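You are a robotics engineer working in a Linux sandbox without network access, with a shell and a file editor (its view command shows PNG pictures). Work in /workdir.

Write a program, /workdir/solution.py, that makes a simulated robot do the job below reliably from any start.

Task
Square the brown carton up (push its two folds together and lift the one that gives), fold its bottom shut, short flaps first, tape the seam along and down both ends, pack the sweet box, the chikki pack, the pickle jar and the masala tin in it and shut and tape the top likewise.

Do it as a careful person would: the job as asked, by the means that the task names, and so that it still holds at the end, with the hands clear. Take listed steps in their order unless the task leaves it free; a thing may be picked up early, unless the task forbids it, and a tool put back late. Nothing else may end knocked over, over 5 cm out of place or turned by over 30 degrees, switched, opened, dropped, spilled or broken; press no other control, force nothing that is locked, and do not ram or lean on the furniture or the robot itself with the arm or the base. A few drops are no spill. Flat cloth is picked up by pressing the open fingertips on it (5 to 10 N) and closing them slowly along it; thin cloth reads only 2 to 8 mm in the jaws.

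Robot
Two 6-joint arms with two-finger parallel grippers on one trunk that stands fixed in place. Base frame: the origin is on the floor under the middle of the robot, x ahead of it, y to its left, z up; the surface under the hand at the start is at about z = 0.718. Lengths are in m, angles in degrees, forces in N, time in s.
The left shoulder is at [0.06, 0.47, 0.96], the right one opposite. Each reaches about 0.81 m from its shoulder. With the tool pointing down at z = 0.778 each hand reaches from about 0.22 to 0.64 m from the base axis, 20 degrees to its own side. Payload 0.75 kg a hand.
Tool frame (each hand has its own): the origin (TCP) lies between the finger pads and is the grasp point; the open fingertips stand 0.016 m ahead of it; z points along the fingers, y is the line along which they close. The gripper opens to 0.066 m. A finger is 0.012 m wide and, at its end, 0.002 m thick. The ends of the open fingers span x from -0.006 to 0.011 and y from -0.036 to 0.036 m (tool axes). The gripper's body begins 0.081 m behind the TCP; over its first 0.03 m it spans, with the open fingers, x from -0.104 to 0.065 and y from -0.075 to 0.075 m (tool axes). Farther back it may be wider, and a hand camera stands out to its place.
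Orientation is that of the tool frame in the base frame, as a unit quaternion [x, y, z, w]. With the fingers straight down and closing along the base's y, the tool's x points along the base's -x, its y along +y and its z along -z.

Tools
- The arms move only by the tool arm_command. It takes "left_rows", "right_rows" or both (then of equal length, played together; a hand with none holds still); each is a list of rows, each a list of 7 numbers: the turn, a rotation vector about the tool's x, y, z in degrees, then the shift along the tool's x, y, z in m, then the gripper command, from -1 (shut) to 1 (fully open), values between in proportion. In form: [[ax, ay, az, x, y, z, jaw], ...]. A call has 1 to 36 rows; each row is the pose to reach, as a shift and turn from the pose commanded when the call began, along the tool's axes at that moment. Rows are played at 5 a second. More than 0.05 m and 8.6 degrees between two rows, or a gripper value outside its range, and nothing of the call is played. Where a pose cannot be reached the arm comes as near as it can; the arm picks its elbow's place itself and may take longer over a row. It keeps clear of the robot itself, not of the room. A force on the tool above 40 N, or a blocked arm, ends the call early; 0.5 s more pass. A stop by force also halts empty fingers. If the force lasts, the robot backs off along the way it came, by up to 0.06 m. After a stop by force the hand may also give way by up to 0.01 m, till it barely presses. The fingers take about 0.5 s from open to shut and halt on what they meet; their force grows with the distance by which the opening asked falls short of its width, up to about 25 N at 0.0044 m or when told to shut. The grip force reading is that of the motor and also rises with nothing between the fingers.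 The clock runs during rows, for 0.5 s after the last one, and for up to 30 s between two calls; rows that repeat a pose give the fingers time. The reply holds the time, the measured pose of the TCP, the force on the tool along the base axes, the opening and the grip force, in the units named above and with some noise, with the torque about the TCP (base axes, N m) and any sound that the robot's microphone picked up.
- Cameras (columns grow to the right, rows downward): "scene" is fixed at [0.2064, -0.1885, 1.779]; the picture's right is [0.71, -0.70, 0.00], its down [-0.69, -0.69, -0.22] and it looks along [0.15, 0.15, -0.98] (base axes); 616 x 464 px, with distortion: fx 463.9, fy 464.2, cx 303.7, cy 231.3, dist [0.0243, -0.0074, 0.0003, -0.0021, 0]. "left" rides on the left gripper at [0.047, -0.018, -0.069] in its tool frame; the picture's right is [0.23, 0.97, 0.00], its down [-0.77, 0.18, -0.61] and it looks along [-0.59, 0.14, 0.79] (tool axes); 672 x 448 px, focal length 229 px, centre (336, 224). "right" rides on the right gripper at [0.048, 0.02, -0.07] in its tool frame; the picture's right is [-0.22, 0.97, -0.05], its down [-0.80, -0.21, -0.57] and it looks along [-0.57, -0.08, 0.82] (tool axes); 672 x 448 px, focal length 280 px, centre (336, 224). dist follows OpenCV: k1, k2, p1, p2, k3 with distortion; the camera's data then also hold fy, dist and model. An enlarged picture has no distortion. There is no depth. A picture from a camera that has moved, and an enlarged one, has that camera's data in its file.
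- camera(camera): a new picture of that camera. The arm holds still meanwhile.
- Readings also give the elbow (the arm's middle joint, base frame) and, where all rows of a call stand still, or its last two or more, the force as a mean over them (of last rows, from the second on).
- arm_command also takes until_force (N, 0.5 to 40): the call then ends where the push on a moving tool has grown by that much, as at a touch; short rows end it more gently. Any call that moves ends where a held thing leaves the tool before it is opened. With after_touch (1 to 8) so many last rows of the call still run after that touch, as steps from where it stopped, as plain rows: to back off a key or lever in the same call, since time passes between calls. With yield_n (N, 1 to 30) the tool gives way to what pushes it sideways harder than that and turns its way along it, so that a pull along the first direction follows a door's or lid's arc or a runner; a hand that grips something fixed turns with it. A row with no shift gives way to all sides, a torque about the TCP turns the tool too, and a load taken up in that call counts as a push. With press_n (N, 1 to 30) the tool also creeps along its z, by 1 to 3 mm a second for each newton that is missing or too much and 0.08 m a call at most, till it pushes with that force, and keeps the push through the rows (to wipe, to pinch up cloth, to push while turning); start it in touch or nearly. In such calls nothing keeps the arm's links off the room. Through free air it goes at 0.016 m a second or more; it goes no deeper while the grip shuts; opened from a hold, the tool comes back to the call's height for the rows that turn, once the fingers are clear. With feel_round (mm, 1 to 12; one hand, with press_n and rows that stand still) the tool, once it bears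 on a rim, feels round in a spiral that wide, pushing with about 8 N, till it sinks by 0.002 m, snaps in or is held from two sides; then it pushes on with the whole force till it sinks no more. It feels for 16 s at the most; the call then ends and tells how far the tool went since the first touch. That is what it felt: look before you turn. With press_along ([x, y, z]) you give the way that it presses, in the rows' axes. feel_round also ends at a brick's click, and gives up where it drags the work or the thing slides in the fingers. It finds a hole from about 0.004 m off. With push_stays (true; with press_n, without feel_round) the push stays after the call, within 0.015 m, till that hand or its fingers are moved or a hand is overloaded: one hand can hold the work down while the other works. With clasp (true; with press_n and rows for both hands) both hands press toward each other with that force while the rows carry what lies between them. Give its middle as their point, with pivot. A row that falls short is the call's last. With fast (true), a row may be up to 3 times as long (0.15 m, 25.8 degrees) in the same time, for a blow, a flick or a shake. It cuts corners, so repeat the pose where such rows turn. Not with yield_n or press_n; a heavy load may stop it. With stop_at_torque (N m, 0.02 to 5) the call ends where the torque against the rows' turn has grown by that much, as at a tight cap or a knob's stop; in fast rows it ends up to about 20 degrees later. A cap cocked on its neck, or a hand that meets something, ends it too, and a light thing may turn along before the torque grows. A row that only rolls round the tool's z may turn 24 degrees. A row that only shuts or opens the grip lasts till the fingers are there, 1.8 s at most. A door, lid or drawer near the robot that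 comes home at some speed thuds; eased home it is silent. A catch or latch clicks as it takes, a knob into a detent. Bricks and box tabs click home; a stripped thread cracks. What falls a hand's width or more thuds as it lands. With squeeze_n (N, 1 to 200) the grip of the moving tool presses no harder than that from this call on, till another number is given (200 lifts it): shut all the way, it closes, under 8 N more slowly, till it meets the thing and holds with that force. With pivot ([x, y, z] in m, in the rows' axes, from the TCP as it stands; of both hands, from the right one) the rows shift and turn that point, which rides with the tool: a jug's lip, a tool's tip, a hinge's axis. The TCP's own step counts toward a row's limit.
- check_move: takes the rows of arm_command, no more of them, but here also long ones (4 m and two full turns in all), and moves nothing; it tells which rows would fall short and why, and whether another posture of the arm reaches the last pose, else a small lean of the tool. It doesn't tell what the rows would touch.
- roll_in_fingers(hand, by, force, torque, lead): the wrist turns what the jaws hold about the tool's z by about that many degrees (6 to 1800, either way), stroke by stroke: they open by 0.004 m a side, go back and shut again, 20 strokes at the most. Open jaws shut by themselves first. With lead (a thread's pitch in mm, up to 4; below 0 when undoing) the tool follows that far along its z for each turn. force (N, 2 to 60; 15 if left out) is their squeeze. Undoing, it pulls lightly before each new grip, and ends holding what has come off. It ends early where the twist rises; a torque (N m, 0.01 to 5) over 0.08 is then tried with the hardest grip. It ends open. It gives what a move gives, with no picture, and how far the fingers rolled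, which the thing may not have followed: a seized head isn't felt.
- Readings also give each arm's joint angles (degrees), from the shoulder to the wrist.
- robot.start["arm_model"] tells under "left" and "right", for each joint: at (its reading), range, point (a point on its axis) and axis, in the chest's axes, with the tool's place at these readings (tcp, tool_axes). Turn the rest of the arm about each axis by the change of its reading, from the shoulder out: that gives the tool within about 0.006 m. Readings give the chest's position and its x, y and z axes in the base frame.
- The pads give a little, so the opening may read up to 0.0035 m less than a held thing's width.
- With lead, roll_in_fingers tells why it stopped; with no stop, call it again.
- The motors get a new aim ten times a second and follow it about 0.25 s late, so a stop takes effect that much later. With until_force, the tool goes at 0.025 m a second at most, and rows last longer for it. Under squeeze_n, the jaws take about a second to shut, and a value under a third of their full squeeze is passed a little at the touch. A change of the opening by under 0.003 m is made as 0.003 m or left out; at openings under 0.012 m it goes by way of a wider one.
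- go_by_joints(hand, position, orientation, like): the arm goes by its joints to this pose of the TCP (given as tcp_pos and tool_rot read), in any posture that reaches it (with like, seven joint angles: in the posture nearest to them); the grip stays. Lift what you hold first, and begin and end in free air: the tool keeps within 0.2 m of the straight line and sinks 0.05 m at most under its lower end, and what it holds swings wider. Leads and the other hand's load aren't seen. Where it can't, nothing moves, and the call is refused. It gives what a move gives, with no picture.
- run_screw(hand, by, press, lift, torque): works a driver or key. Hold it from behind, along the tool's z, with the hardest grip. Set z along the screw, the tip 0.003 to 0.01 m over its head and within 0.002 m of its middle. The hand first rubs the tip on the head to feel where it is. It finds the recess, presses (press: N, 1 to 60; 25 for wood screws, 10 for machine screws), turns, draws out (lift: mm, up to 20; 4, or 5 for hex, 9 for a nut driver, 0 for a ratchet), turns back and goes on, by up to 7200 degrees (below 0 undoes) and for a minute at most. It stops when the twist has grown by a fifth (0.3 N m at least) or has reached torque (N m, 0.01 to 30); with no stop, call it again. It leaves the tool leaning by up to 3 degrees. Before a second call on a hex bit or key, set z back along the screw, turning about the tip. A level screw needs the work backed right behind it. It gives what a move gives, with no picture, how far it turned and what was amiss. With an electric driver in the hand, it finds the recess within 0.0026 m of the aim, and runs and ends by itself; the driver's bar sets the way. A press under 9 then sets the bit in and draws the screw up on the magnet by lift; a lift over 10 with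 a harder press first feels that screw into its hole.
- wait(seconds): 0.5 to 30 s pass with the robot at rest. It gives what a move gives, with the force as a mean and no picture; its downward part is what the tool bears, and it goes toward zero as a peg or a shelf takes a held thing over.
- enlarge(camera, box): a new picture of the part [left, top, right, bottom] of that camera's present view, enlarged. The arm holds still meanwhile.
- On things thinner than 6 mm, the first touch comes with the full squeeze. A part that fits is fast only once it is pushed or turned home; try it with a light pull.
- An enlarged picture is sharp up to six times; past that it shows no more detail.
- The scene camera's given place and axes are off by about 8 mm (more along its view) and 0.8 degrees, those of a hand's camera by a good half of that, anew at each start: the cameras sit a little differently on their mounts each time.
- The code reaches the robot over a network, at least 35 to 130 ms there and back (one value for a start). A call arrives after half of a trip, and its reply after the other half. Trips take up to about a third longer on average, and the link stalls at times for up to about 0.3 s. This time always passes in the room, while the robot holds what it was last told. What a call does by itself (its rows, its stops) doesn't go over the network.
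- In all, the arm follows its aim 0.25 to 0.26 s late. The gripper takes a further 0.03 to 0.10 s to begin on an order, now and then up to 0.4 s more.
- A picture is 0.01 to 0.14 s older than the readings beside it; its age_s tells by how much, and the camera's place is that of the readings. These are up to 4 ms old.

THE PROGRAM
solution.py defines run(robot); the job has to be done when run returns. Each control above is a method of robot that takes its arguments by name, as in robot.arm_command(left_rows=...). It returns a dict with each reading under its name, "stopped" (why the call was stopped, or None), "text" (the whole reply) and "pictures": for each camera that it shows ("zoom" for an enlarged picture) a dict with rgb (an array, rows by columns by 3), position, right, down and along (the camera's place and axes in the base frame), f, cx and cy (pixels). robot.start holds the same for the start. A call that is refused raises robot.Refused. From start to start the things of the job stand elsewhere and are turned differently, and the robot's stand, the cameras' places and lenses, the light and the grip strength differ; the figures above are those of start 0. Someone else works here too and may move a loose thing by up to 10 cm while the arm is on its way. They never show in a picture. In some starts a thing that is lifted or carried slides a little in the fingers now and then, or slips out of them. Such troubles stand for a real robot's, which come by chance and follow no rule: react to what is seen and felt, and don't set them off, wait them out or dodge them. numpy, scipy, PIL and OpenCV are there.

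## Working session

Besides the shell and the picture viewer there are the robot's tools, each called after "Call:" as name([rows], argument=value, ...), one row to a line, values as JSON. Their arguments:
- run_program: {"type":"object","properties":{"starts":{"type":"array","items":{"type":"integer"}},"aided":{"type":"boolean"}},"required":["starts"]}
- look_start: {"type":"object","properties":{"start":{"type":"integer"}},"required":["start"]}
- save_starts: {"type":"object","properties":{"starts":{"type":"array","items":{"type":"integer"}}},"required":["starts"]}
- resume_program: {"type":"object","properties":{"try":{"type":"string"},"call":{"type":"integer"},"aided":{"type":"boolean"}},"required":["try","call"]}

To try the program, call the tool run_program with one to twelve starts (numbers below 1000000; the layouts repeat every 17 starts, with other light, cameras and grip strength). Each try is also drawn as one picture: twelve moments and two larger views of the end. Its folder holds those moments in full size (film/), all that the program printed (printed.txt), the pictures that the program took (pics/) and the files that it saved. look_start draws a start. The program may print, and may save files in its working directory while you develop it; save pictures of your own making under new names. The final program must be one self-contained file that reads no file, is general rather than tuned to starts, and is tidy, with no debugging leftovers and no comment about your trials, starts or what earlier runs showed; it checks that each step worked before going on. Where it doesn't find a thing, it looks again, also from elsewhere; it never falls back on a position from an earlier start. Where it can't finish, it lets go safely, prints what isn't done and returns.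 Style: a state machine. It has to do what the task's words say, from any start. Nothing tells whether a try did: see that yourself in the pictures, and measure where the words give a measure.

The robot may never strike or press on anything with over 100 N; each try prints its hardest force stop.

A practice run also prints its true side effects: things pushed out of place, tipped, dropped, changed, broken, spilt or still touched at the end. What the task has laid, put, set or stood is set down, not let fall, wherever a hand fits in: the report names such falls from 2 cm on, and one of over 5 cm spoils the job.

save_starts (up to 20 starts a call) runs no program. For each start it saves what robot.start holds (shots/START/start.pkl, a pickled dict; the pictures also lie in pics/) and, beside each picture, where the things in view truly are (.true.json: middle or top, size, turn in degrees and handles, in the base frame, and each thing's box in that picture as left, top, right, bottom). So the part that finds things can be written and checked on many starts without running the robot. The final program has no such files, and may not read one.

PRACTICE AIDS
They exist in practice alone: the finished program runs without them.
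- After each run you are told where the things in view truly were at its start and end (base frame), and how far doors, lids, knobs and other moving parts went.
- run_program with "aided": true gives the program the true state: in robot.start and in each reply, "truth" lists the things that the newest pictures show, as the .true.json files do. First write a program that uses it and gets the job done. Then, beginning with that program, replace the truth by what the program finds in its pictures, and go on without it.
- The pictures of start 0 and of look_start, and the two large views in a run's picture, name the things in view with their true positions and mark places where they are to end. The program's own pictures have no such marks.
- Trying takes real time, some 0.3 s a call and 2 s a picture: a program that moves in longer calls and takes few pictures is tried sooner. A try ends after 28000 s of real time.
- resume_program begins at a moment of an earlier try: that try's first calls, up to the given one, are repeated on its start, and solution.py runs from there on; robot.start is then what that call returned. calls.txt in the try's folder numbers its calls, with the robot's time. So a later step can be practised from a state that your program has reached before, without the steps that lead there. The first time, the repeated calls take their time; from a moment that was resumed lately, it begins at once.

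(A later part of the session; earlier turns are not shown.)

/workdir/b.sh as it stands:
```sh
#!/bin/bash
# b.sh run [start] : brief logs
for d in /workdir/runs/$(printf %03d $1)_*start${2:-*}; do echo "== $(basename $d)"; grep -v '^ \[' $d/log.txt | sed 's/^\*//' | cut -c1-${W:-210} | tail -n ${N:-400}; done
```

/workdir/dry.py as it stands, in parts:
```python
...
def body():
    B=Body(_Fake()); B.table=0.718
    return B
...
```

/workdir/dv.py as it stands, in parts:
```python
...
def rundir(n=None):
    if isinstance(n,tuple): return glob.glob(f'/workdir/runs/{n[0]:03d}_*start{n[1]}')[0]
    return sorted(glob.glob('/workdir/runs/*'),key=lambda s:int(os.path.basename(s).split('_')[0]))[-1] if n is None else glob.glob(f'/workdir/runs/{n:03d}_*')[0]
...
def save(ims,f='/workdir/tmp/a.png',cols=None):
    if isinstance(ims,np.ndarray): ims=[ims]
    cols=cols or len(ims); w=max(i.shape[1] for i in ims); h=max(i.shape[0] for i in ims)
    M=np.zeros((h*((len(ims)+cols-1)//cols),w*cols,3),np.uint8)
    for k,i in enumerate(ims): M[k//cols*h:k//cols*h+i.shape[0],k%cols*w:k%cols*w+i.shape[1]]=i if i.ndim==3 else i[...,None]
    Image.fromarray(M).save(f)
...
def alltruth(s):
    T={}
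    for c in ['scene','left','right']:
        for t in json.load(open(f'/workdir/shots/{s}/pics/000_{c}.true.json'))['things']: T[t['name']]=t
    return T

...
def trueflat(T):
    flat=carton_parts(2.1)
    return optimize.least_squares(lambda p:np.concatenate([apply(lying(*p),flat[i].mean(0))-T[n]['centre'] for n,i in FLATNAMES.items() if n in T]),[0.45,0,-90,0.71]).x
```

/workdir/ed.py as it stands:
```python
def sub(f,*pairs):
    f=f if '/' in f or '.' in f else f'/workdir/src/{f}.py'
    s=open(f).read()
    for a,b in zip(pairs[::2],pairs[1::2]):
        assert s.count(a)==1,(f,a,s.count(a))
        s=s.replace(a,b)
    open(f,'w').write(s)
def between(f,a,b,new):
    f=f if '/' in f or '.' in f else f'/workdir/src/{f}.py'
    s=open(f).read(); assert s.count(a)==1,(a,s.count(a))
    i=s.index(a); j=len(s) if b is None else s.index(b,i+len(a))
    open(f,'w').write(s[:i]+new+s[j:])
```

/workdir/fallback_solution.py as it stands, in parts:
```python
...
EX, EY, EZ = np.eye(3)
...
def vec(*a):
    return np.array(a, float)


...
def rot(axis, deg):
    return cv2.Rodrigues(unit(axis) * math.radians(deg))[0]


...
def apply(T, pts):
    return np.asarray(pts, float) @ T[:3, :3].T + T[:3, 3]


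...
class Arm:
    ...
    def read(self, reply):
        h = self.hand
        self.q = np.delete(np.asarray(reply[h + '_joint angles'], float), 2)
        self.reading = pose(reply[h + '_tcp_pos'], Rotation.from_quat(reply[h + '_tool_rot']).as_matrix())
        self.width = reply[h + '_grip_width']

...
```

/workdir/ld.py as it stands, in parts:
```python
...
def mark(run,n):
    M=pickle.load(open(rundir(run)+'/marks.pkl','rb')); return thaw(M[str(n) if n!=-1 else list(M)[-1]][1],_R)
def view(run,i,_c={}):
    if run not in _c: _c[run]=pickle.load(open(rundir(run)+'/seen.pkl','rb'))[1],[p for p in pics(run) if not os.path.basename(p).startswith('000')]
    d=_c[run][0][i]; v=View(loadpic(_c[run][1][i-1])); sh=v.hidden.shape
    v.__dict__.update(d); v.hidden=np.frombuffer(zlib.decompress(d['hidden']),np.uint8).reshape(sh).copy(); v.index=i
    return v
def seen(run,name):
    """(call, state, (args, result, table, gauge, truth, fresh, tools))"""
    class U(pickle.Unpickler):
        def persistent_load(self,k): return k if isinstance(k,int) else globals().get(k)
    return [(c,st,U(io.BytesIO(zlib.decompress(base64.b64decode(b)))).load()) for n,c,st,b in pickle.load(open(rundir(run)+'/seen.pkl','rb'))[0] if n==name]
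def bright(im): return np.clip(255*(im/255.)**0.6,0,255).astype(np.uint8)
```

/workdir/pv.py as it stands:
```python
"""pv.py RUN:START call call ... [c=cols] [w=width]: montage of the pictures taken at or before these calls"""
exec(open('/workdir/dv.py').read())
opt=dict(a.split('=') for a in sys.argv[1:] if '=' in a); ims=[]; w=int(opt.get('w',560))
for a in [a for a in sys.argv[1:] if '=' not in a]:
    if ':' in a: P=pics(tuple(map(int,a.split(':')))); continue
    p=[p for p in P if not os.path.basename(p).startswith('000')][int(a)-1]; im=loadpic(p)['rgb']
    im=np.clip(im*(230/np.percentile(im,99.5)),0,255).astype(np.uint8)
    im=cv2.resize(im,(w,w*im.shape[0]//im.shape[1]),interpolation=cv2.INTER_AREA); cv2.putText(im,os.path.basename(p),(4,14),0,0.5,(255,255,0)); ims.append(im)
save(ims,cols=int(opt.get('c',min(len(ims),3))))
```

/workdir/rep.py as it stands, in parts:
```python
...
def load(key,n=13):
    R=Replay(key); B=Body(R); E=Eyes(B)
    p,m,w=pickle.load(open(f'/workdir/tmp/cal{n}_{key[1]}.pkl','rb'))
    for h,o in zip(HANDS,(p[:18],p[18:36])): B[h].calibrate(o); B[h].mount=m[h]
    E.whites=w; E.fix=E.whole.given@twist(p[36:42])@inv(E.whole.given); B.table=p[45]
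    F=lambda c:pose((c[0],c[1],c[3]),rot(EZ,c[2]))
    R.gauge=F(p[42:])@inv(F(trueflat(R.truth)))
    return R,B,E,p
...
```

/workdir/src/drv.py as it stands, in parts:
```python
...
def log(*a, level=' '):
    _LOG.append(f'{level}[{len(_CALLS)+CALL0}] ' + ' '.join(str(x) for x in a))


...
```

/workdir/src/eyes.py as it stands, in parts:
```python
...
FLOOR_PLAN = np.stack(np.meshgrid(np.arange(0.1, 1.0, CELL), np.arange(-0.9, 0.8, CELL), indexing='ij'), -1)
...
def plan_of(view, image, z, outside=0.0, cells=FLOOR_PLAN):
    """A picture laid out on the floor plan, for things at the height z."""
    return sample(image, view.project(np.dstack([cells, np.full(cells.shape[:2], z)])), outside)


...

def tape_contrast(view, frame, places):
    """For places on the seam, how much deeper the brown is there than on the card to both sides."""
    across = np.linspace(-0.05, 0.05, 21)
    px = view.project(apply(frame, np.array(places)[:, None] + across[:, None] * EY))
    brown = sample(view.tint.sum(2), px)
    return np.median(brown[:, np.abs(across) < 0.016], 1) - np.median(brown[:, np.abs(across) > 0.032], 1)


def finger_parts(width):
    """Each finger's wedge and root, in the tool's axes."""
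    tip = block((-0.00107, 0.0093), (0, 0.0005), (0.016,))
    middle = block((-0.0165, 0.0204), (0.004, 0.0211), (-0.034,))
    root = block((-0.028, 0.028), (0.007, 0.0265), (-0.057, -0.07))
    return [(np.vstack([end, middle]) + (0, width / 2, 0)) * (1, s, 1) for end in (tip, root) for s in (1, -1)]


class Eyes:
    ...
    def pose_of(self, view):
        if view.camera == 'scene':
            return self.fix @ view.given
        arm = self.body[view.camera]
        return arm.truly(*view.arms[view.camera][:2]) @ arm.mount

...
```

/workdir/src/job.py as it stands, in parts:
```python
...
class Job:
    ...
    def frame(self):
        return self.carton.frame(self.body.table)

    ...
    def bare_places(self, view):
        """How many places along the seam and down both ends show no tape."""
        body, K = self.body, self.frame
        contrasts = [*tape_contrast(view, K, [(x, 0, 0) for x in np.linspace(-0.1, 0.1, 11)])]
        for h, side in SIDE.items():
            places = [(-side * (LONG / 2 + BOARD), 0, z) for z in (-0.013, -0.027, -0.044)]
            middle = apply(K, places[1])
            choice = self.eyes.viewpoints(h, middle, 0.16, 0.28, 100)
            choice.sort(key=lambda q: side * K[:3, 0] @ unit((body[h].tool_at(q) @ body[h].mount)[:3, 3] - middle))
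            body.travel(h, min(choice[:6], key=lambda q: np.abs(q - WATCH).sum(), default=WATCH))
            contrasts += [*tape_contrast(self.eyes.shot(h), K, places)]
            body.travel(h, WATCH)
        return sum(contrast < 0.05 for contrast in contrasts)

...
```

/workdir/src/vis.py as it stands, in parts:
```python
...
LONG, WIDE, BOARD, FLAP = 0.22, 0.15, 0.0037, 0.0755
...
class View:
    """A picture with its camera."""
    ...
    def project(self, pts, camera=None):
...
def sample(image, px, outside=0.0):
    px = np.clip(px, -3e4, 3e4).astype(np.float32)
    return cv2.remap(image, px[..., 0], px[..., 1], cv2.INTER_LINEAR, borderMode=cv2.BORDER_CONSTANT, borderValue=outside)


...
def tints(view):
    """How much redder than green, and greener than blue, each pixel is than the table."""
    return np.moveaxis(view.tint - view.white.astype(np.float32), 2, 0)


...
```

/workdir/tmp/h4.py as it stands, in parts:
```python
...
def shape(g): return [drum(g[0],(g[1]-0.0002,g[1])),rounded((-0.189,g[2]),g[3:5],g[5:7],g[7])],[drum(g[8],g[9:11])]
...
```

View /workdir/tmp/a.png

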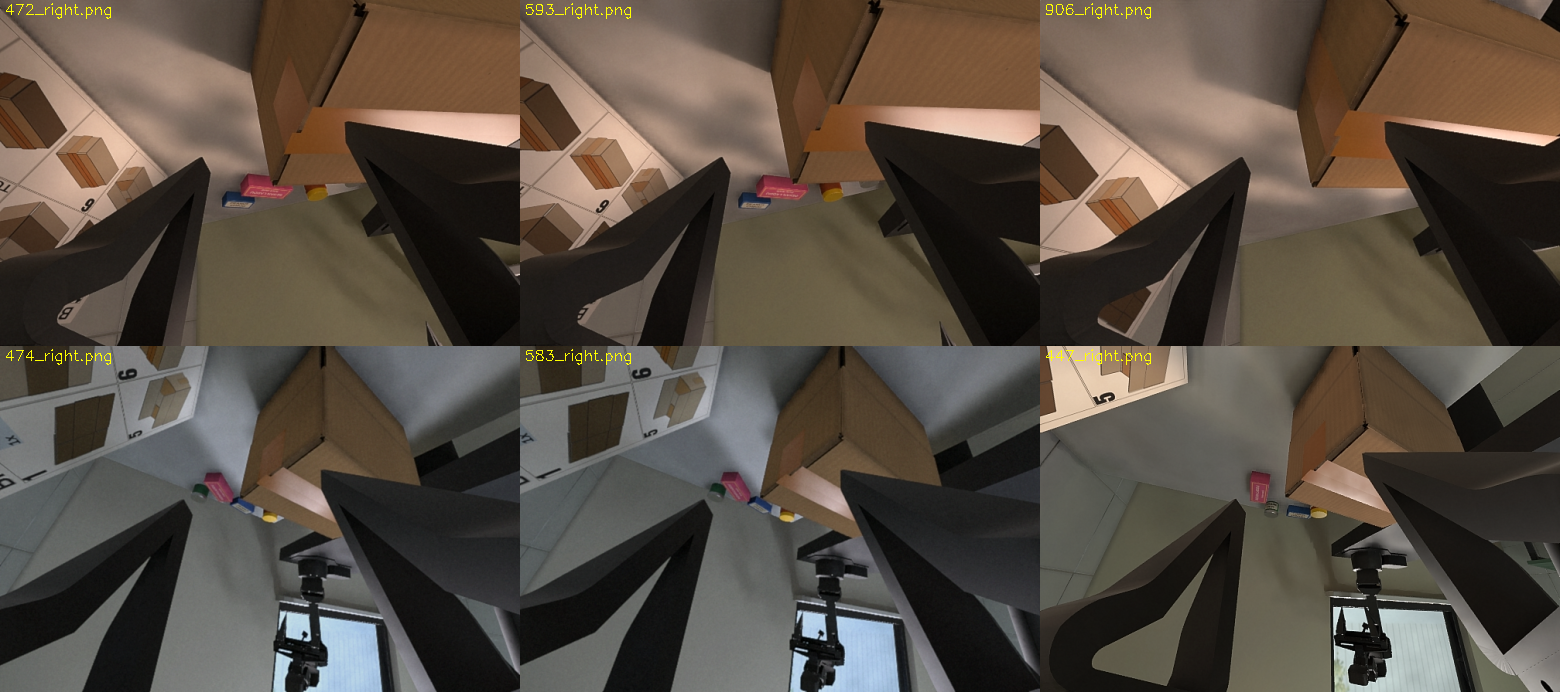

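```bash
cd /workdir && export OMP_NUM_THREADS=1 OPENBLAS_NUM_THREADS=1 && cat dv.py | head -40 && cat > tmp/t.py <<'E'
exec(open('ld.py').read())
import re
ims=[]
for s in (102,105,107,109,112,113,116):
    run=(70,s); L=open(rundir(run)+'/log.txt',errors='ignore').read()
    ps=[int(x) for x in re.findall(r'tape p(\d+)',L)]
    S=seen(run,'find_carton')
    for k in range(0,len(ps),3):
        rec=[r for r in S if r[2][0][0][0]==ps[k]][0][2]
        K=rec[1].frame(rec[2])
        for j,side in ((2,-1),(1,1)):
            v=view(run,ps[k+j])
            ys=np.linspace(-0.085,0.085,171); zs=np.linspace(0.0,-0.11,111)
            P=np.array([[(-side*(LONG/2+BOARD),y,z) for y in ys] for z in zs])
            Q=np.array([[(-side*(LONG/2+BOARD-x),y,0) for y in ys] for x in np.linspace(0.04,0,41)])
            im=sample(v.rgb,v.project(apply(K,np.vstack([Q,P]))))
            if j==2 or s in(102,107): ims.append(np.clip(im*200/np.percentile(im[45:],95),0,255).astype(np.uint8))
            out=[]
            for z in (-0.013,-0.027,-0.044,-0.075,-0.09):
                across=np.linspace(-0.05,0.05,21)
                c=sample(np.log(cv2.GaussianBlur(v.rgb,(0,0),0.8)+4),v.project(apply(K,vec(-side*(LONG/2+BOARD),0,z)+across[:,None]*EY))[None])[0]
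                d=np.median(c[np.abs(across)<0.016],0)-(np.median(c[across>0.032],0)+np.median(c[across<-0.032],0))/2
                out.append((d*100).round().astype(int))
            print(s,ps[k+j],'far' if j==2 else 'near',*out)
save(ims,cols=8)
E
python3 tmp/t.py
```

```text
import sys,json,glob,pickle,os
sys.path.insert(0,'/workdir/src')
from kin import *
exec(open('/workdir/src/vis.py').read())
from PIL import Image
np.set_printoptions(precision=4,suppress=True,linewidth=200)
def rundir(n=None):
    if isinstance(n,tuple): return glob.glob(f'/workdir/runs/{n[0]:03d}_*start{n[1]}')[0]
    return sorted(glob.glob('/workdir/runs/*'),key=lambda s:int(os.path.basename(s).split('_')[0]))[-1] if n is None else glob.glob(f'/workdir/runs/{n:03d}_*')[0]
def loadpic(f):
    f=f.rsplit('.',1)[0]
    p={k:(np.array(v) if isinstance(v,list) else v) for k,v in json.load(open(f+'.json')).items()}
    p['rgb']=np.array(Image.open(f+'.png').convert('RGB')); return p
def campose(p):
    R=np.column_stack([p['right'],p['down'],p['along']]);U,_,V=np.linalg.svd(R)
    return pose(p['position'],U@V)
def proj(p,X,C=None):
    c=apply(inv(campose(p) if C is None else C),X); x=c[...,0]/c[...,2]; y=c[...,1]/c[...,2]
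    if 'dist' in p:
        k1,k2,p1,p2,k3=p['dist']; r=x*x+y*y; g=1+k1*r+k2*r*r+k3*r**3
        x,y=x*g+2*p1*x*y+p2*(r+2*x*x),y*g+p1*(r+2*y*y)+2*p2*x*y
    return np.stack([p['cx']+p['f']*x,p['cy']+p.get('fy',p['f'])*y],-1)
def back(p,uv,z):
    C=campose(p); d=C[:3,:3]@vec((uv[0]-p['cx'])/p['f'],(uv[1]-p['cy'])/p['f'],1)
    return C[:3,3]+d*(z-C[2,3])/d[2]
def ortho(p,o,ex,ey,xr,yr,res=0.0005,grid=0.01,gamma=1.0):
    xs=np.arange(xr[0],xr[1],res); ys=np.arange(yr[1],yr[0],-res)
    X=o+xs[None,:,None]*ex+ys[:,None,None]*ey
    uv=proj(p,X).astype(np.float32)
    im=cv2.remap(p['rgb'],uv[...,0],uv[...,1],cv2.INTER_CUBIC)
    im=(255*(im/255.)**gamma).astype(np.uint8)
    if grid:
        ov=im.copy()
        for k in range(int(np.ceil(xr[0]/grid)),int(xr[1]/grid)+1):
            c=int(round((k*grid-xr[0])/res)); cv2.line(ov,(c,0),(c,im.shape[0]),(255,255,0) if k%5==0 else (0,255,255),1)
        for k in range(int(np.ceil(yr[0]/grid)),int(yr[1]/grid)+1):
            c=int(round((yr[1]-k*grid)/res)); cv2.line(ov,(0,c),(im.shape[1],c),(255,255,0) if k%5==0 else (0,255,255),1)
        im=cv2.addWeighted(im,0.75,ov,0.25,0)
        for k in range(int(np.ceil(xr[0]/grid)),int(xr[1]/grid)+1):
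            if k%5==0: cv2.putText(im,f'{k*grid*1000:.0f}',(int((k*grid-xr[0])/res)+2,12),0,0.4,(255,255,0))
102 107 far [  4 -11 -24] [  4 -11 -23] [  5  -8 -18] [-2 -1 -2] [1 1 1]
102 106 near [  6 -18 -87] [  6 -17 -89] [  5 -18 -90] [0 0 1] [1 1 1]
102 176 far [  6  -8 -15] [  5  -7 -12] [  4  -8 -13] [  3  -9 -20] [  5  -6 -12]
102 175 near [  2 -22 -88] [  3 -21 -88] [  5 -21 -83] [  9 -10 -46] [ 14  -4 -34]
105 111 far [16  5  8] [16  6 11] [17  9 18] [2 3 3] [3 3 4]
105 110 near [  8 -17 -74] [ 10 -16 -70] [  8 -18 -71] [0 1 0] [-3 -3 -2]
105 133 far [16  5 12] [17  8 15] [19 12 20] [1 2 1] [1 3 1]
105 132 near [ 10 -17 -70] [  9 -16 -71] [  7 -18 -74] [1 2 1] [0 0 1]
105 202 far [16  3  2] [16  4  5] [15  2  1] [  9 -11 -46] [ 14  -3 -27]
105 201 near [  5 -19 -64] [  7 -17 -63] [  8 -15 -56] [  9 -11 -33] [  8 -10 -26]
107 111 far [16  7 14] [18 14 22] [21 17 29] [-1  0  0] [2 1 2]
107 110 near [  4 -18 -85] [  2 -20 -86] [ -2 -26 -92] [-3 -3 -3] [1 1 2]
107 135 far [18 10 16] [20 15 25] [23 20 32] [0 1 1] [1 1 1]
107 134 near [  1 -21 -87] [  0 -23 -89] [ -2 -26 -92] [-4 -4 -3] [1 2 2]
107 204 far [17 10 19] [15 10 19] [10  1  3] [14  2 -7] [15  7  9]
107 203 near [ -9 -31 -82] [  3 -19 -73] [  4 -17 -70] [  3 -16 -56] [  4 -15 -45]
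109 112 far [13  0  0] [11 -1  0] [11 -1 -2] [1 0 0] [1 1 1]
109 111 near [  9 -21 -86] [ 10 -19 -83] [  9 -21 -83] [2 2 3] [1 0 1]
109 181 far [11 -3 -9] [  9  -7 -13] [ 10  -5 -12] [ 10  -5 -15] [ 13   0 -10]
109 180 near [  8 -20 -73] [  9 -17 -67] [  9 -18 -63] [ 13  -9 -32] [ 13  -5 -21]
112 109 far [14  5  3] [14  6  6] [15  8  8] [ 0  1 -1] [ 1  1 -1]
112 108 near [   4  -18 -108] [   6  -16 -107] [   3  -18 -110] [1 1 1] [1 1 1]
112 197 far [ 10  -3 -17] [ 10  -3 -19] [ 11  -2 -16] [ 11  -4 -33] [ 10  -3 -31]
112 196 near [  0 -20 -77] [  2 -18 -72] [  2 -16 -68] [  7  -9 -41] [ 10  -3 -26]
113 109 far [11  0 -5] [10  0 -5] [10  0 -5] [-1  0 -1] [1 0 0]
113 108 near [  5 -20 -96] [   6  -19 -102] [   5  -22 -102] [0 0 2] [-1 -1 -2]
113 177 far [ 12  -1 -13] [ 11  -2 -14] [ 12   0 -12] [ 12  -2 -19] [15  3 -5]
113 176 near [  4 -17 -60] [  6 -14 -51] [  7 -11 -42] [ 13  -4 -24] [ 13  -2 -17]
116 108 far [12  1 -6] [12  2 -3] [13  2 -1] [0 0 0] [2 4 2]
116 107 near [  10  -16 -117] [  10  -15 -115] [   9  -17 -123] [3 2 2] [2 2 1]
116 190 far [12  2 -4] [  8  -2 -10] [ 10  -3 -17] [ 13   0 -13] [15  6 -8]
116 189 near [  0 -22 -84] [  2 -19 -79] [  5 -16 -72] [ 10  -6 -35] [ 16   1 -20]
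```

View /workdir/tmp/a.png

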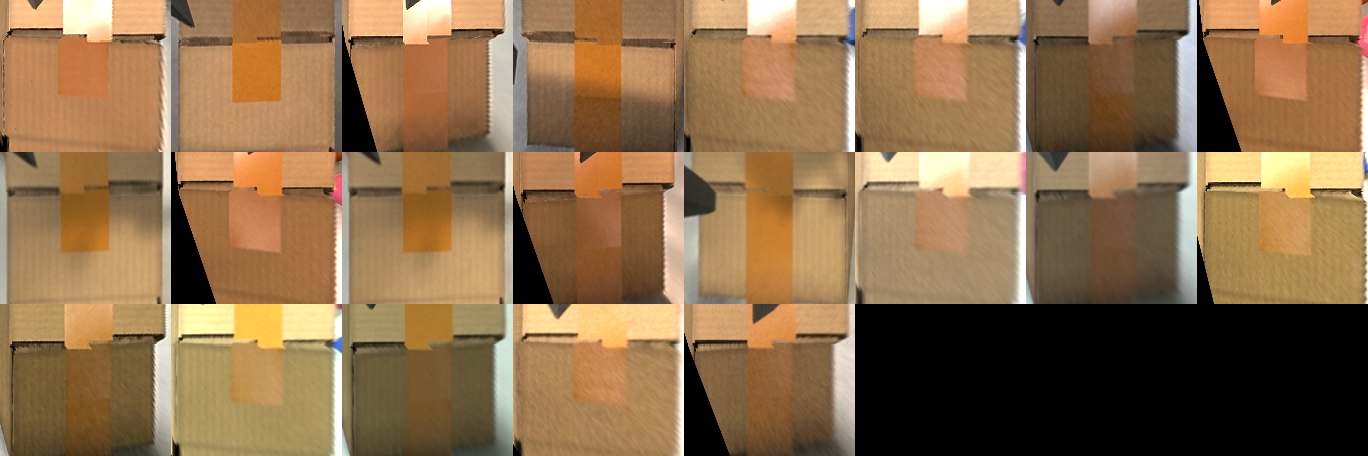

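```bash
cd /workdir && export OMP_NUM_THREADS=1 OPENBLAS_NUM_THREADS=1 && cat > tmp/e.py <<'E'
exec(open('ed.py').read())
between('eyes','def tape_contrast(','def finger_parts','''def tape_contrast(view, frame, places):
    """For places on the seam, how much they differ from the card to both sides: tape is browner, or it glints."""
    across = np.linspace(-0.05, 0.05, 21)
    px = view.project(apply(frame, np.array(places)[:, None] + across[:, None] * EY))
    colour = sample(np.dstack([view.tint * (3, 1), np.log(view.rgb.mean(2) + 4)]), px)
    middle, left, right = (np.median(colour[:, part], 1) for part in (np.abs(across) < 0.016, across > 0.032, across < -0.032))
    return np.linalg.norm(middle - (left + right) / 2, axis=1)


''')
sub('job','contrast < 0.05 for','contrast < 0.13 for')
E
python3 tmp/e.py; for s in 104 111 117; do N=22 W=170 ./b.sh 70 $s; done; python3 pv.py 70:108 19 20 70:110 1 w=520
```

```text
== 070_start104
[489] #24 pack t=870
[492]   see8 p122 (383 31) [-21  87 -80   1 -80   0] s0.90 err(1 -0 0) max2 | BBF=90 BTF=-77 FBF=90? FTF=-78 LBF=93? LW=87? RBF=94
[494]   reach sweet box left (544 259) tilt 0
[506]   held p128 sweet box s1.00 (-3 -0 -3) [ 0.2 -0.6  0.2] err (-0 1 0)
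[516] #25 pack t=911
[521]   see8 p129 (383 31) [-21  87 -80   1 -80   0] s0.89 err(1 -0 0) max3 | BBF=90 BTF=-77 FBF=90? FTF=-78 LBF=93? LW=87? RBF=90
[521]   in p129 sweet box (-8 3) true ('(-10 1 -91)', 4)
[523]   reach chikki pack left (372 282) tilt 0
[529]   spot p135 chikki pack (19 11 -1) 0
[529] !! pack: the chikki pack has been moved ['pack:2032', 'put_in:2047', 'take:1287', 'reach_for:1270', 'look:1261']
[530] #26 pack t=939
[534]   see8 p136 (383 31) [-21  88 -80   1 -80   0] s0.89 err(1 -1 0) max2 | BBF=90 BTF=-77 FBF=90? FTF=-78 LBF=93? LW=87? RBF=90
[536]   reach chikki pack left (373 282) tilt 0
[543]   spot p142 chikki pack (19 11 -1) 0
[543] !! pack: the chikki pack has been moved ['pack:2032', 'put_in:2047', 'take:1287', 'reach_for:1270', 'look:1261']
[544] #27 pack t=967
[548]   see8 p143 (383 31) [-21  87 -80   0 -80   0] s0.91 err(1 -1 0) max2 | BBF=90 BTF=-77 FBF=90? FTF=-78 LBF=93? LW=87? RBF=90
[550]   reach chikki pack left (372 282) tilt 0
[557]   spot p149 chikki pack (19 11 -1) 0
[557] !! pack: the chikki pack has been moved ['pack:2032', 'put_in:2047', 'take:1287', 'reach_for:1270', 'look:1261']
[558] #28 pack t=995
[558] undone 5
== 070_start111
[741] #33 pack t=1282
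[746]   see8 p225 (387 27) [-21  87 -77   0 -78   0] s0.94 err(-0 -1 1) max3 | BBF=90 BTF=-78 FBF=90? FTF=-77 LBF=92? LW=88? RBF=90
[746]   in p225 sweet box None true ('(-12 1 -88)', 4)
[748]   spot p228 masala tin (2 8 -1) 36
[759]   reach chikki pack left (651 294) tilt 15
[771]   held p238 chikki pack s0.85 (1 -1 1) [ 0.1  0.5 -0.9] err (0 1 -2)
[776] #34 pack t=1345
[780]   see8 p239 (388 27) [-21  87 -77   1 -78   0] s0.92 err(0 -1 1) max3 | BBF=90 BTF=-78 FBF=90? FTF=-77 LBF=92? LW=88? RBF=90
[780]   in p239 sweet box None true ('(-12 1 -88)', 4)
[782]   spot p242 masala tin (2 12 -1) 36
[783]   spot p243 chikki pack (25 54 -1) 7
[793]   reach chikki pack left (624 374) tilt 0
[795] !! pack: the chikki pack has been moved ['pack:2032', 'put_in:2047', 'take:1287', 'reach_for:1267', 'look:1261']
[797] #35 pack t=1383
[802]   see8 p251 (387 27) [-21  87 -77   0 -78   0] s0.93 err(-0 -1 1) max3 | BBF=90 BTF=-78 FBF=90? FTF=-77 LBF=92? LW=88? RBF=90
[802]   in p251 sweet box None true ('(-12 1 -88)', 4)
[804]   spot p254 masala tin (3 12 -1) 36
[805]   spot p255 chikki pack (25 53 -2) 7
[815]   reach chikki pack left (624 373) tilt 0
[817] !! pack: the chikki pack has been moved ['pack:2032', 'put_in:2047', 'take:1287', 'reach_for:1267', 'look:1261']
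[819] #36 pack t=1422
[819] undone 7
== 070_start117
[527]   reach sweet box left (373 269) tilt 0
[529]   spot p161 sweet box (3 5 -2) 0
[550]   held p170 sweet box s0.59 (-2 -1 7) [0.1 5.  1.4] err (-2 1 5)
[555] #26 pack t=1021
[559]   see8 p171 (384 28) [-20  87 -79   0 -77   0] s0.94 err(1 -1 1) max2 | BBF=90 BTF=-80 FBF=90? FTF=-78 LBF=91? LW=88? RBF=92
[561]   spot p174 pickle jar (1 9 -0) 80
[572]   reach sweet box left (408 283) tilt 0
[576] !! pack: the sweet box has been moved ['pack:2032', 'put_in:2047', 'take:1287', 'reach_for:1270', 'look:1261']
[576] #27 pack t=1062
[580]   see8 p184 (384 28) [-20  87 -79   0 -77   0] s0.94 err(1 -1 1) max2 | BBF=90 BTF=-80 FBF=90? FTF=-78 LBF=91? LW=88? RBF=92
[582]   spot p187 pickle jar (1 9 -0) 80
[593]   reach sweet box left (374 354) tilt 30
[604]   held p197 sweet box s0.40 (2 -1 -0) [-0.9 -0.5  1.6] err (2 -0 -1)
[610] #28 pack t=1121
[614]   see8 p198 (384 28) [-20  87 -79   0 -77   0] s0.93 err(1 -1 1) max2 | BBF=90 BTF=-80 FBF=90? FTF=-78 LBF=91? LW=88? RBF=92
[616]   spot p201 pickle jar (1 9 -0) 80
[627]   reach sweet box left (627 348) tilt 0
[640]   held p211 sweet box s0.56 (-1 -1 5) [0.2 5.6 0.9] err (-1 3 3)
[641] !! pack: the left hand cannot reach along its path ['pack:2033', 'move_aside:1400', 'set_down:1328', 'move:665']
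[644]   held p212 sweet box s0.57 (-0 -1 5) [0.2 5.4 0.9] err (2 1 3)
[649] #29 pack t=1188
[649] undone 6
```

View /workdir/tmp/a.png

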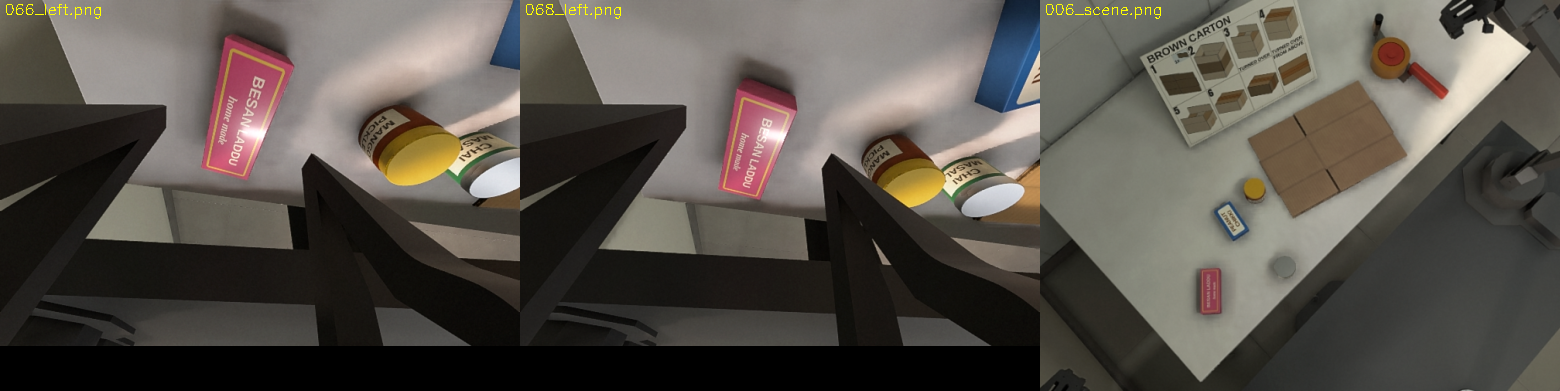

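```bash
cd /workdir && export OMP_NUM_THREADS=1 OPENBLAS_NUM_THREADS=1 && sed -n 40,80p dv.py && cat > tmp/t.py <<'E'
exec(open('ld.py').read())
ims=[]
for run,i,cm in (((70,108),19,pink_map),((70,104),135,blue_map),((70,111),225,pink_map),((70,111),243,blue_map),((70,117),170,pink_map),((70,110),1,card_map)):
    v=view(run,i); m=cm(v); a,b=tints(v)
    im=bright(v.rgb); mm_=np.dstack([m*255,m*255,np.maximum(m,v.hidden*0.5)*255]).astype(np.uint8)
    print(run,i,v.camera,v.white)
    ims+= [cv2.resize(x,(390,270),interpolation=cv2.INTER_AREA) for x in (im,mm_)]
v=view((70,110),1); a,b=tints(v); print(np.median(a[150:190,320:360]),np.median(b[150:190,320:360]))
save(ims,cols=4)
E
python3 tmp/t.py
```

```text
            if k%5==0: cv2.putText(im,f'{k*grid*1000:.0f}',(int((k*grid-xr[0])/res)+2,12),0,0.4,(255,255,0))
        for k in range(int(np.ceil(yr[0]/grid)),int(yr[1]/grid)+1):
            if k%5==0: cv2.putText(im,f'{k*grid*1000:.0f}',(2,int((yr[1]-k*grid)/res)-2),0,0.4,(255,255,0))
    return im
def save(ims,f='/workdir/tmp/a.png',cols=None):
    if isinstance(ims,np.ndarray): ims=[ims]
    cols=cols or len(ims); w=max(i.shape[1] for i in ims); h=max(i.shape[0] for i in ims)
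    M=np.zeros((h*((len(ims)+cols-1)//cols),w*cols,3),np.uint8)
    for k,i in enumerate(ims): M[k//cols*h:k//cols*h+i.shape[0],k%cols*w:k%cols*w+i.shape[1]]=i if i.ndim==3 else i[...,None]
    Image.fromarray(M).save(f)
def pics(n=None,kind=''):
    return sorted(glob.glob(rundir(n)+f'/pics/*{kind}.png'),key=lambda s:int(os.path.basename(s).split('_')[0]))
def calls(n=None): return pickle.load(open(rundir(n)+'/calls.pkl','rb'))
def toolof(r,h): return pose(r[h+'_tcp_pos'],Rotation.from_quat(r[h+'_tool_rot']).as_matrix())

def overlay(view,parts,edges=None,col=(0,255,0)):
    im=np.clip(view.rgb,0,255).astype(np.uint8).copy()
    for p in outline(view,parts,view.pose,2)[2]: im[int(round(p[1])),int(round(p[0]))]=col
    if edges is not None:
        for p in edges[2]:
            cv2.circle(im,(int(round(p[0])),int(round(p[1]))),1,(255,0,255),-1)
    return im
def alltruth(s):
    T={}
    for c in ['scene','left','right']:
        for t in json.load(open(f'/workdir/shots/{s}/pics/000_{c}.true.json'))['things']: T[t['name']]=t
    return T

FLATNAMES={'brown carton':0,'brown carton right wall':1,'brown carton back wall':2,'brown carton left wall':3,'brown carton front top flap':4,'brown carton right top flap':5,'brown carton back top flap':6,'brown carton left top flap':7,'brown carton front bottom flap':8,'brown carton right bottom flap':9,'brown carton back bottom flap':10,'brown carton left bottom flap':11}
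def trueflat(T):
    flat=carton_parts(2.1)
    return optimize.least_squares(lambda p:np.concatenate([apply(lying(*p),flat[i].mean(0))-T[n]['centre'] for n,i in FLATNAMES.items() if n in T]),[0.45,0,-90,0.71]).x
(70, 108) 19 left [0.068 0.051]
(70, 104) 135 left [-0.018  0.078]
(70, 111) 225 scene [-0.014  0.026]
(70, 111) 243 scene [-0.014  0.026]
(70, 117) 170 left [0.062 0.091]
(70, 110) 1 scene [0.015 0.091]
0.18187492 0.18991995
```

View /workdir/tmp/a.png

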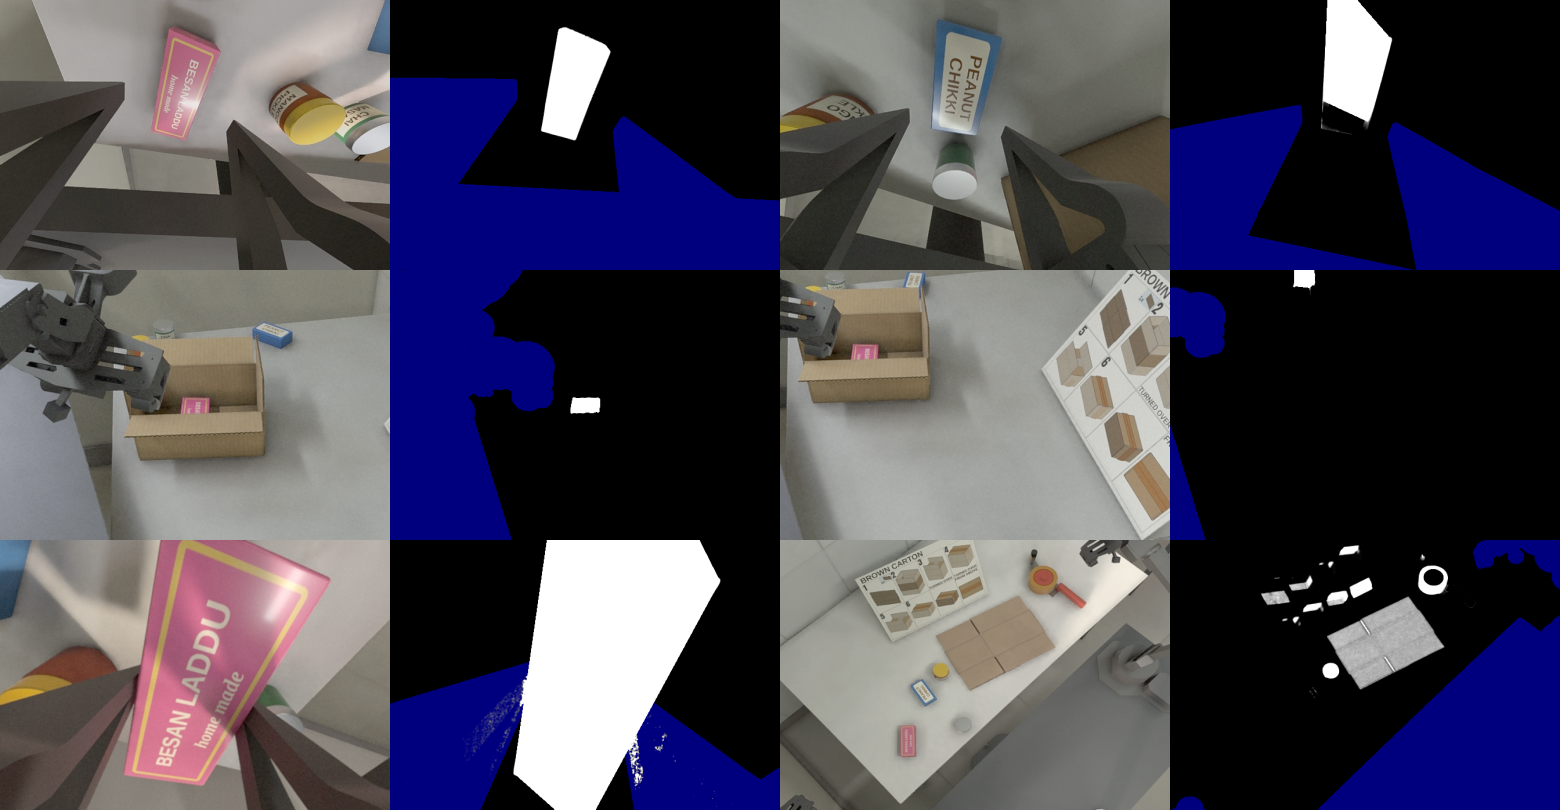

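```bash
cd /workdir && export OMP_NUM_THREADS=1 OPENBLAS_NUM_THREADS=1 && W=150 ./b.sh 70 117 | grep -a 'reach [scpm]\|!!\|spot\|pack t' | head -40; cat > tmp/t.py <<'E'
exec(open('ld.py').read())
ims=[]
for s in (102,104,105,107,108,109,111,112,113,116,117):
    run=(70,s); J=mark(run,1)[0]; v=view(run,1); v.pose=J.eyes.pose_of(v)
    pl=plan_of(v,v.rgb,J.body.table); im=np.clip(pl*230/np.percentile(pl,99),0,255).astype(np.uint8)
    im[np.abs(J.eyes.inside-0.001)<0.0025]=(0,255,0)
    ims.append(im[::-1,::-1][40:,20:400])
save(ims,cols=4)
E
python3 tmp/t.py
```

```text
[52]   spot p22 sweet box (6 -1 -1) 0
[54]   reach sweet box left (407 75) tilt 0
[84]   spot p33 sweet box (6 -0 -1) 1
[86]   reach pickle jar left (594 29) tilt 42
[110]   spot p42 sweet box (6 0 -1) 1
[110]   spot p42 pickle jar (5 0 -0) 80
[112]   reach masala tin left (320 52) tilt 0
[137]   spot p50 sweet box (6 0 -1) 1
[137]   spot p50 pickle jar (5 0 -0) 80
[145]   spot p54 masala tin (8 -0 1) 67
[234] !! square: the carton is not as it should be ['square:1714', 'glance:1511', 'find_carton:1157']
[449]   spot p130 pickle jar (1 9 -0) 80
[511] #25 pack t=939
[516]   spot p153 pickle jar (1 9 -0) 80
[527]   reach sweet box left (373 269) tilt 0
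[529]   spot p161 sweet box (3 5 -2) 0
[555] #26 pack t=1021
[561]   spot p174 pickle jar (1 9 -0) 80
[572]   reach sweet box left (408 283) tilt 0
[576] !! pack: the sweet box has been moved ['pack:2032', 'put_in:2047', 'take:1287', 'reach_for:1270', 'look:1261']
[576] #27 pack t=1062
[582]   spot p187 pickle jar (1 9 -0) 80
[593]   reach sweet box left (374 354) tilt 30
[610] #28 pack t=1121
[616]   spot p201 pickle jar (1 9 -0) 80
[627]   reach sweet box left (627 348) tilt 0
[641] !! pack: the left hand cannot reach along its path ['pack:2033', 'move_aside:1400', 'set_down:1328', 'move:665']
[649] #29 pack t=1188
```

View /workdir/tmp/a.png

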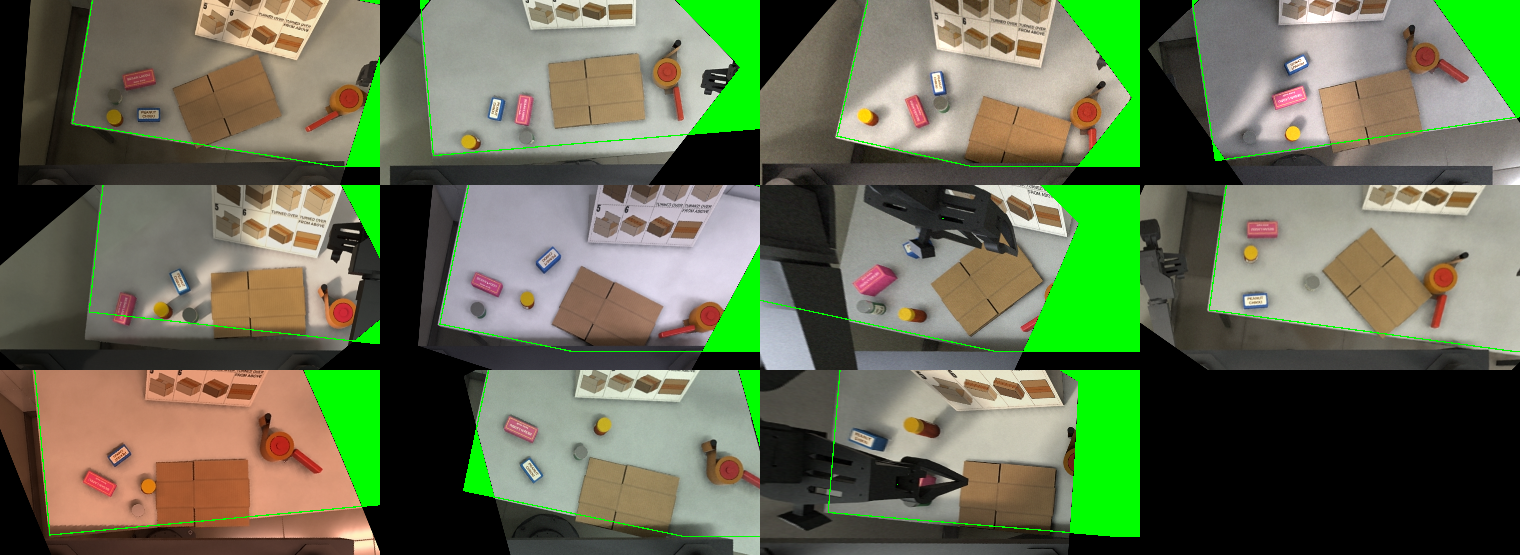

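Call:
save_starts(starts=[204,205,206,207,208,209,210,211,212,213,214,215,216,217,218,219,220,221,222,223])

```text
shots/204: start.pkl, pics/000_scene.true.json, pics/000_right.true.json, pics/000_left.true.json
shots/205: start.pkl, pics/000_scene.true.json, pics/000_right.true.json, pics/000_left.true.json
shots/206: start.pkl, pics/000_scene.true.json, pics/000_right.true.json, pics/000_left.true.json
shots/207: start.pkl, pics/000_scene.true.json, pics/000_right.true.json, pics/000_left.true.json
shots/208: start.pkl, pics/000_scene.true.json, pics/000_right.true.json, pics/000_left.true.json
shots/209: start.pkl, pics/000_scene.true.json, pics/000_right.true.json, pics/000_left.true.json
shots/210: start.pkl, pics/000_scene.true.json, pics/000_right.true.json, pics/000_left.true.json
shots/211: start.pkl, pics/000_scene.true.json, pics/000_right.true.json, pics/000_left.true.json
shots/212: start.pkl, pics/000_scene.true.json, pics/000_right.true.json, pics/000_left.true.json
shots/213: start.pkl, pics/000_scene.true.json, pics/000_right.true.json, pics/000_left.true.json
shots/214: start.pkl, pics/000_scene.true.json, pics/000_right.true.json, pics/000_left.true.json
shots/215: start.pkl, pics/000_scene.true.json, pics/000_right.true.json, pics/000_left.true.json
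shots/216: start.pkl, pics/000_scene.true.json, pics/000_right.true.json, pics/000_left.true.json
shots/217: start.pkl, pics/000_scene.true.json, pics/000_right.true.json, pics/000_left.true.json
shots/218: start.pkl, pics/000_scene.true.json, pics/000_right.true.json, pics/000_left.true.json
shots/219: start.pkl, pics/000_scene.true.json, pics/000_right.true.json, pics/000_left.true.json
shots/220: start.pkl, pics/000_scene.true.json, pics/000_right.true.json, pics/000_left.true.json
shots/221: start.pkl, pics/000_scene.true.json, pics/000_right.true.json, pics/000_left.true.json
shots/222: start.pkl, pics/000_scene.true.json, pics/000_right.true.json, pics/000_left.true.json
shots/223: start.pkl, pics/000_scene.true.json, pics/000_right.true.json, pics/000_left.true.json
```

Call:
save_starts(starts=[224,225,226,227,228,229,230,231,232,233,234,235,236,237,238,239,240,241,242,243])

```text
shots/224: start.pkl, pics/000_scene.true.json, pics/000_right.true.json, pics/000_left.true.json
shots/225: start.pkl, pics/000_scene.true.json, pics/000_right.true.json, pics/000_left.true.json
shots/226: start.pkl, pics/000_scene.true.json, pics/000_right.true.json, pics/000_left.true.json
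shots/227: start.pkl, pics/000_scene.true.json, pics/000_right.true.json, pics/000_left.true.json
shots/228: start.pkl, pics/000_scene.true.json, pics/000_right.true.json, pics/000_left.true.json
shots/229: start.pkl, pics/000_scene.true.json, pics/000_right.true.json, pics/000_left.true.json
shots/230: start.pkl, pics/000_scene.true.json, pics/000_right.true.json, pics/000_left.true.json
shots/231: start.pkl, pics/000_scene.true.json, pics/000_right.true.json, pics/000_left.true.json
shots/232: start.pkl, pics/000_scene.true.json, pics/000_right.true.json, pics/000_left.true.json
shots/233: start.pkl, pics/000_scene.true.json, pics/000_right.true.json, pics/000_left.true.json
shots/234: start.pkl, pics/000_scene.true.json, pics/000_right.true.json, pics/000_left.true.json
shots/235: start.pkl, pics/000_scene.true.json, pics/000_right.true.json, pics/000_left.true.json
shots/236: start.pkl, pics/000_scene.true.json, pics/000_right.true.json, pics/000_left.true.json
shots/237: start.pkl, pics/000_scene.true.json, pics/000_right.true.json, pics/000_left.true.json
shots/238: start.pkl, pics/000_scene.true.json, pics/000_right.true.json, pics/000_left.true.json
shots/239: start.pkl, pics/000_scene.true.json, pics/000_right.true.json, pics/000_left.true.json
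shots/240: start.pkl, pics/000_scene.true.json, pics/000_right.true.json, pics/000_left.true.json
shots/241: start.pkl, pics/000_scene.true.json, pics/000_right.true.json, pics/000_left.true.json
shots/242: start.pkl, pics/000_scene.true.json, pics/000_right.true.json, pics/000_left.true.json
shots/243: start.pkl, pics/000_scene.true.json, pics/000_right.true.json, pics/000_left.true.json
```

Call:
save_starts(starts=[244,245,246,247,248,249,250,251,252,253,254,255,256,257,258,259,260,261,262,263])

```text
shots/244: start.pkl, pics/000_scene.true.json, pics/000_right.true.json, pics/000_left.true.json
shots/245: start.pkl, pics/000_scene.true.json, pics/000_right.true.json, pics/000_left.true.json
shots/246: start.pkl, pics/000_scene.true.json, pics/000_right.true.json, pics/000_left.true.json
shots/247: start.pkl, pics/000_scene.true.json, pics/000_right.true.json, pics/000_left.true.json
shots/248: start.pkl, pics/000_scene.true.json, pics/000_right.true.json, pics/000_left.true.json
shots/249: start.pkl, pics/000_scene.true.json, pics/000_right.true.json, pics/000_left.true.json
shots/250: start.pkl, pics/000_scene.true.json, pics/000_right.true.json, pics/000_left.true.json
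shots/251: start.pkl, pics/000_scene.true.json, pics/000_right.true.json, pics/000_left.true.json
shots/252: start.pkl, pics/000_scene.true.json, pics/000_right.true.json, pics/000_left.true.json
shots/253: start.pkl, pics/000_scene.true.json, pics/000_right.true.json, pics/000_left.true.json
shots/254: start.pkl, pics/000_scene.true.json, pics/000_right.true.json, pics/000_left.true.json
shots/255: start.pkl, pics/000_scene.true.json, pics/000_right.true.json, pics/000_left.true.json
shots/256: start.pkl, pics/000_scene.true.json, pics/000_right.true.json, pics/000_left.true.json
shots/257: start.pkl, pics/000_scene.true.json, pics/000_right.true.json, pics/000_left.true.json
shots/258: start.pkl, pics/000_scene.true.json, pics/000_right.true.json, pics/000_left.true.json
shots/259: start.pkl, pics/000_scene.true.json, pics/000_right.true.json, pics/000_left.true.json
shots/260: start.pkl, pics/000_scene.true.json, pics/000_right.true.json, pics/000_left.true.json
shots/261: start.pkl, pics/000_scene.true.json, pics/000_right.true.json, pics/000_left.true.json
shots/262: start.pkl, pics/000_scene.true.json, pics/000_right.true.json, pics/000_left.true.json
shots/263: start.pkl, pics/000_scene.true.json, pics/000_right.true.json, pics/000_left.true.json
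```

```bash
cd /workdir && export OMP_NUM_THREADS=1 OPENBLAS_NUM_THREADS=1 && cat > tmp/t.py <<'E'
exec(open('ld.py').read())
ims=[];rows=[]
for s in range(204,264):
    st=pickle.load(open(f'shots/{s}/start.pkl','rb')); T=alltruth(s); f=trueflat(T); o=[]
    for c in ('scene','left','right'):
        v=View(st['pictures'][c]); z=f[3]
        own=(FLOOR_PLAN-f[:2])@rot(EZ,f[2])[:2,:2]-(WIDE/2,0)
        t=plan_of(v,v.tint,z,np.nan); l=plan_of(v,v.rgb.mean(2),z,0)
        lit=l>0.4*np.percentile(l[l>0],90)
        bare=(np.abs(FLOOR_PLAN-(0.45,-0.1))<(0.2,0.5)).all(2)&(np.abs(own)>(0.23,0.17)).any(2)&lit
        card=(np.abs(own)<(0.17,0.11)).all(2)&lit
        d=np.median(t[card],0)-np.median(t[bare],0) if card.sum()>300 else np.zeros(2)
        o+=[round(d.sum()*100)] if c!='scene' else [*(d*100).round().astype(int)]
    p=st['pictures']['scene']
    rows.append((round(p['position'][2],2),f"{s} ({p['position'][0]:.2f} {p['position'][1]:.2f} {p['position'][2]:.2f}) f{p['f']:.0f} w{p['rgb'].shape[1]} c{o[0]}+{o[1]},{o[2]},{o[3]}"))
    im=cv2.resize(np.asarray(p['rgb']),(156,117),interpolation=cv2.INTER_AREA); cv2.putText(im,str(s),(2,12),0,0.45,(255,255,0)); ims.append(im)
rows.sort()
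for i in range(0,60,3): print(' | '.join(r[1] for r in rows[i:i+3]))
save(ims,cols=10)
E
python3 tmp/t.py
```

```text
/workdir/tmp/t.py:13: RuntimeWarning: invalid value encountered in cast
  o+=[round(d.sum()*100)] if c!='scene' else [*(d*100).round().astype(int)]
Traceback (most recent call last):
  File "/workdir/tmp/t.py", line 13, in <module>
    o+=[round(d.sum()*100)] if c!='scene' else [*(d*100).round().astype(int)]
        ~~~~~^^^^^^^^^^^^^
ValueError: cannot convert float NaN to integer
```

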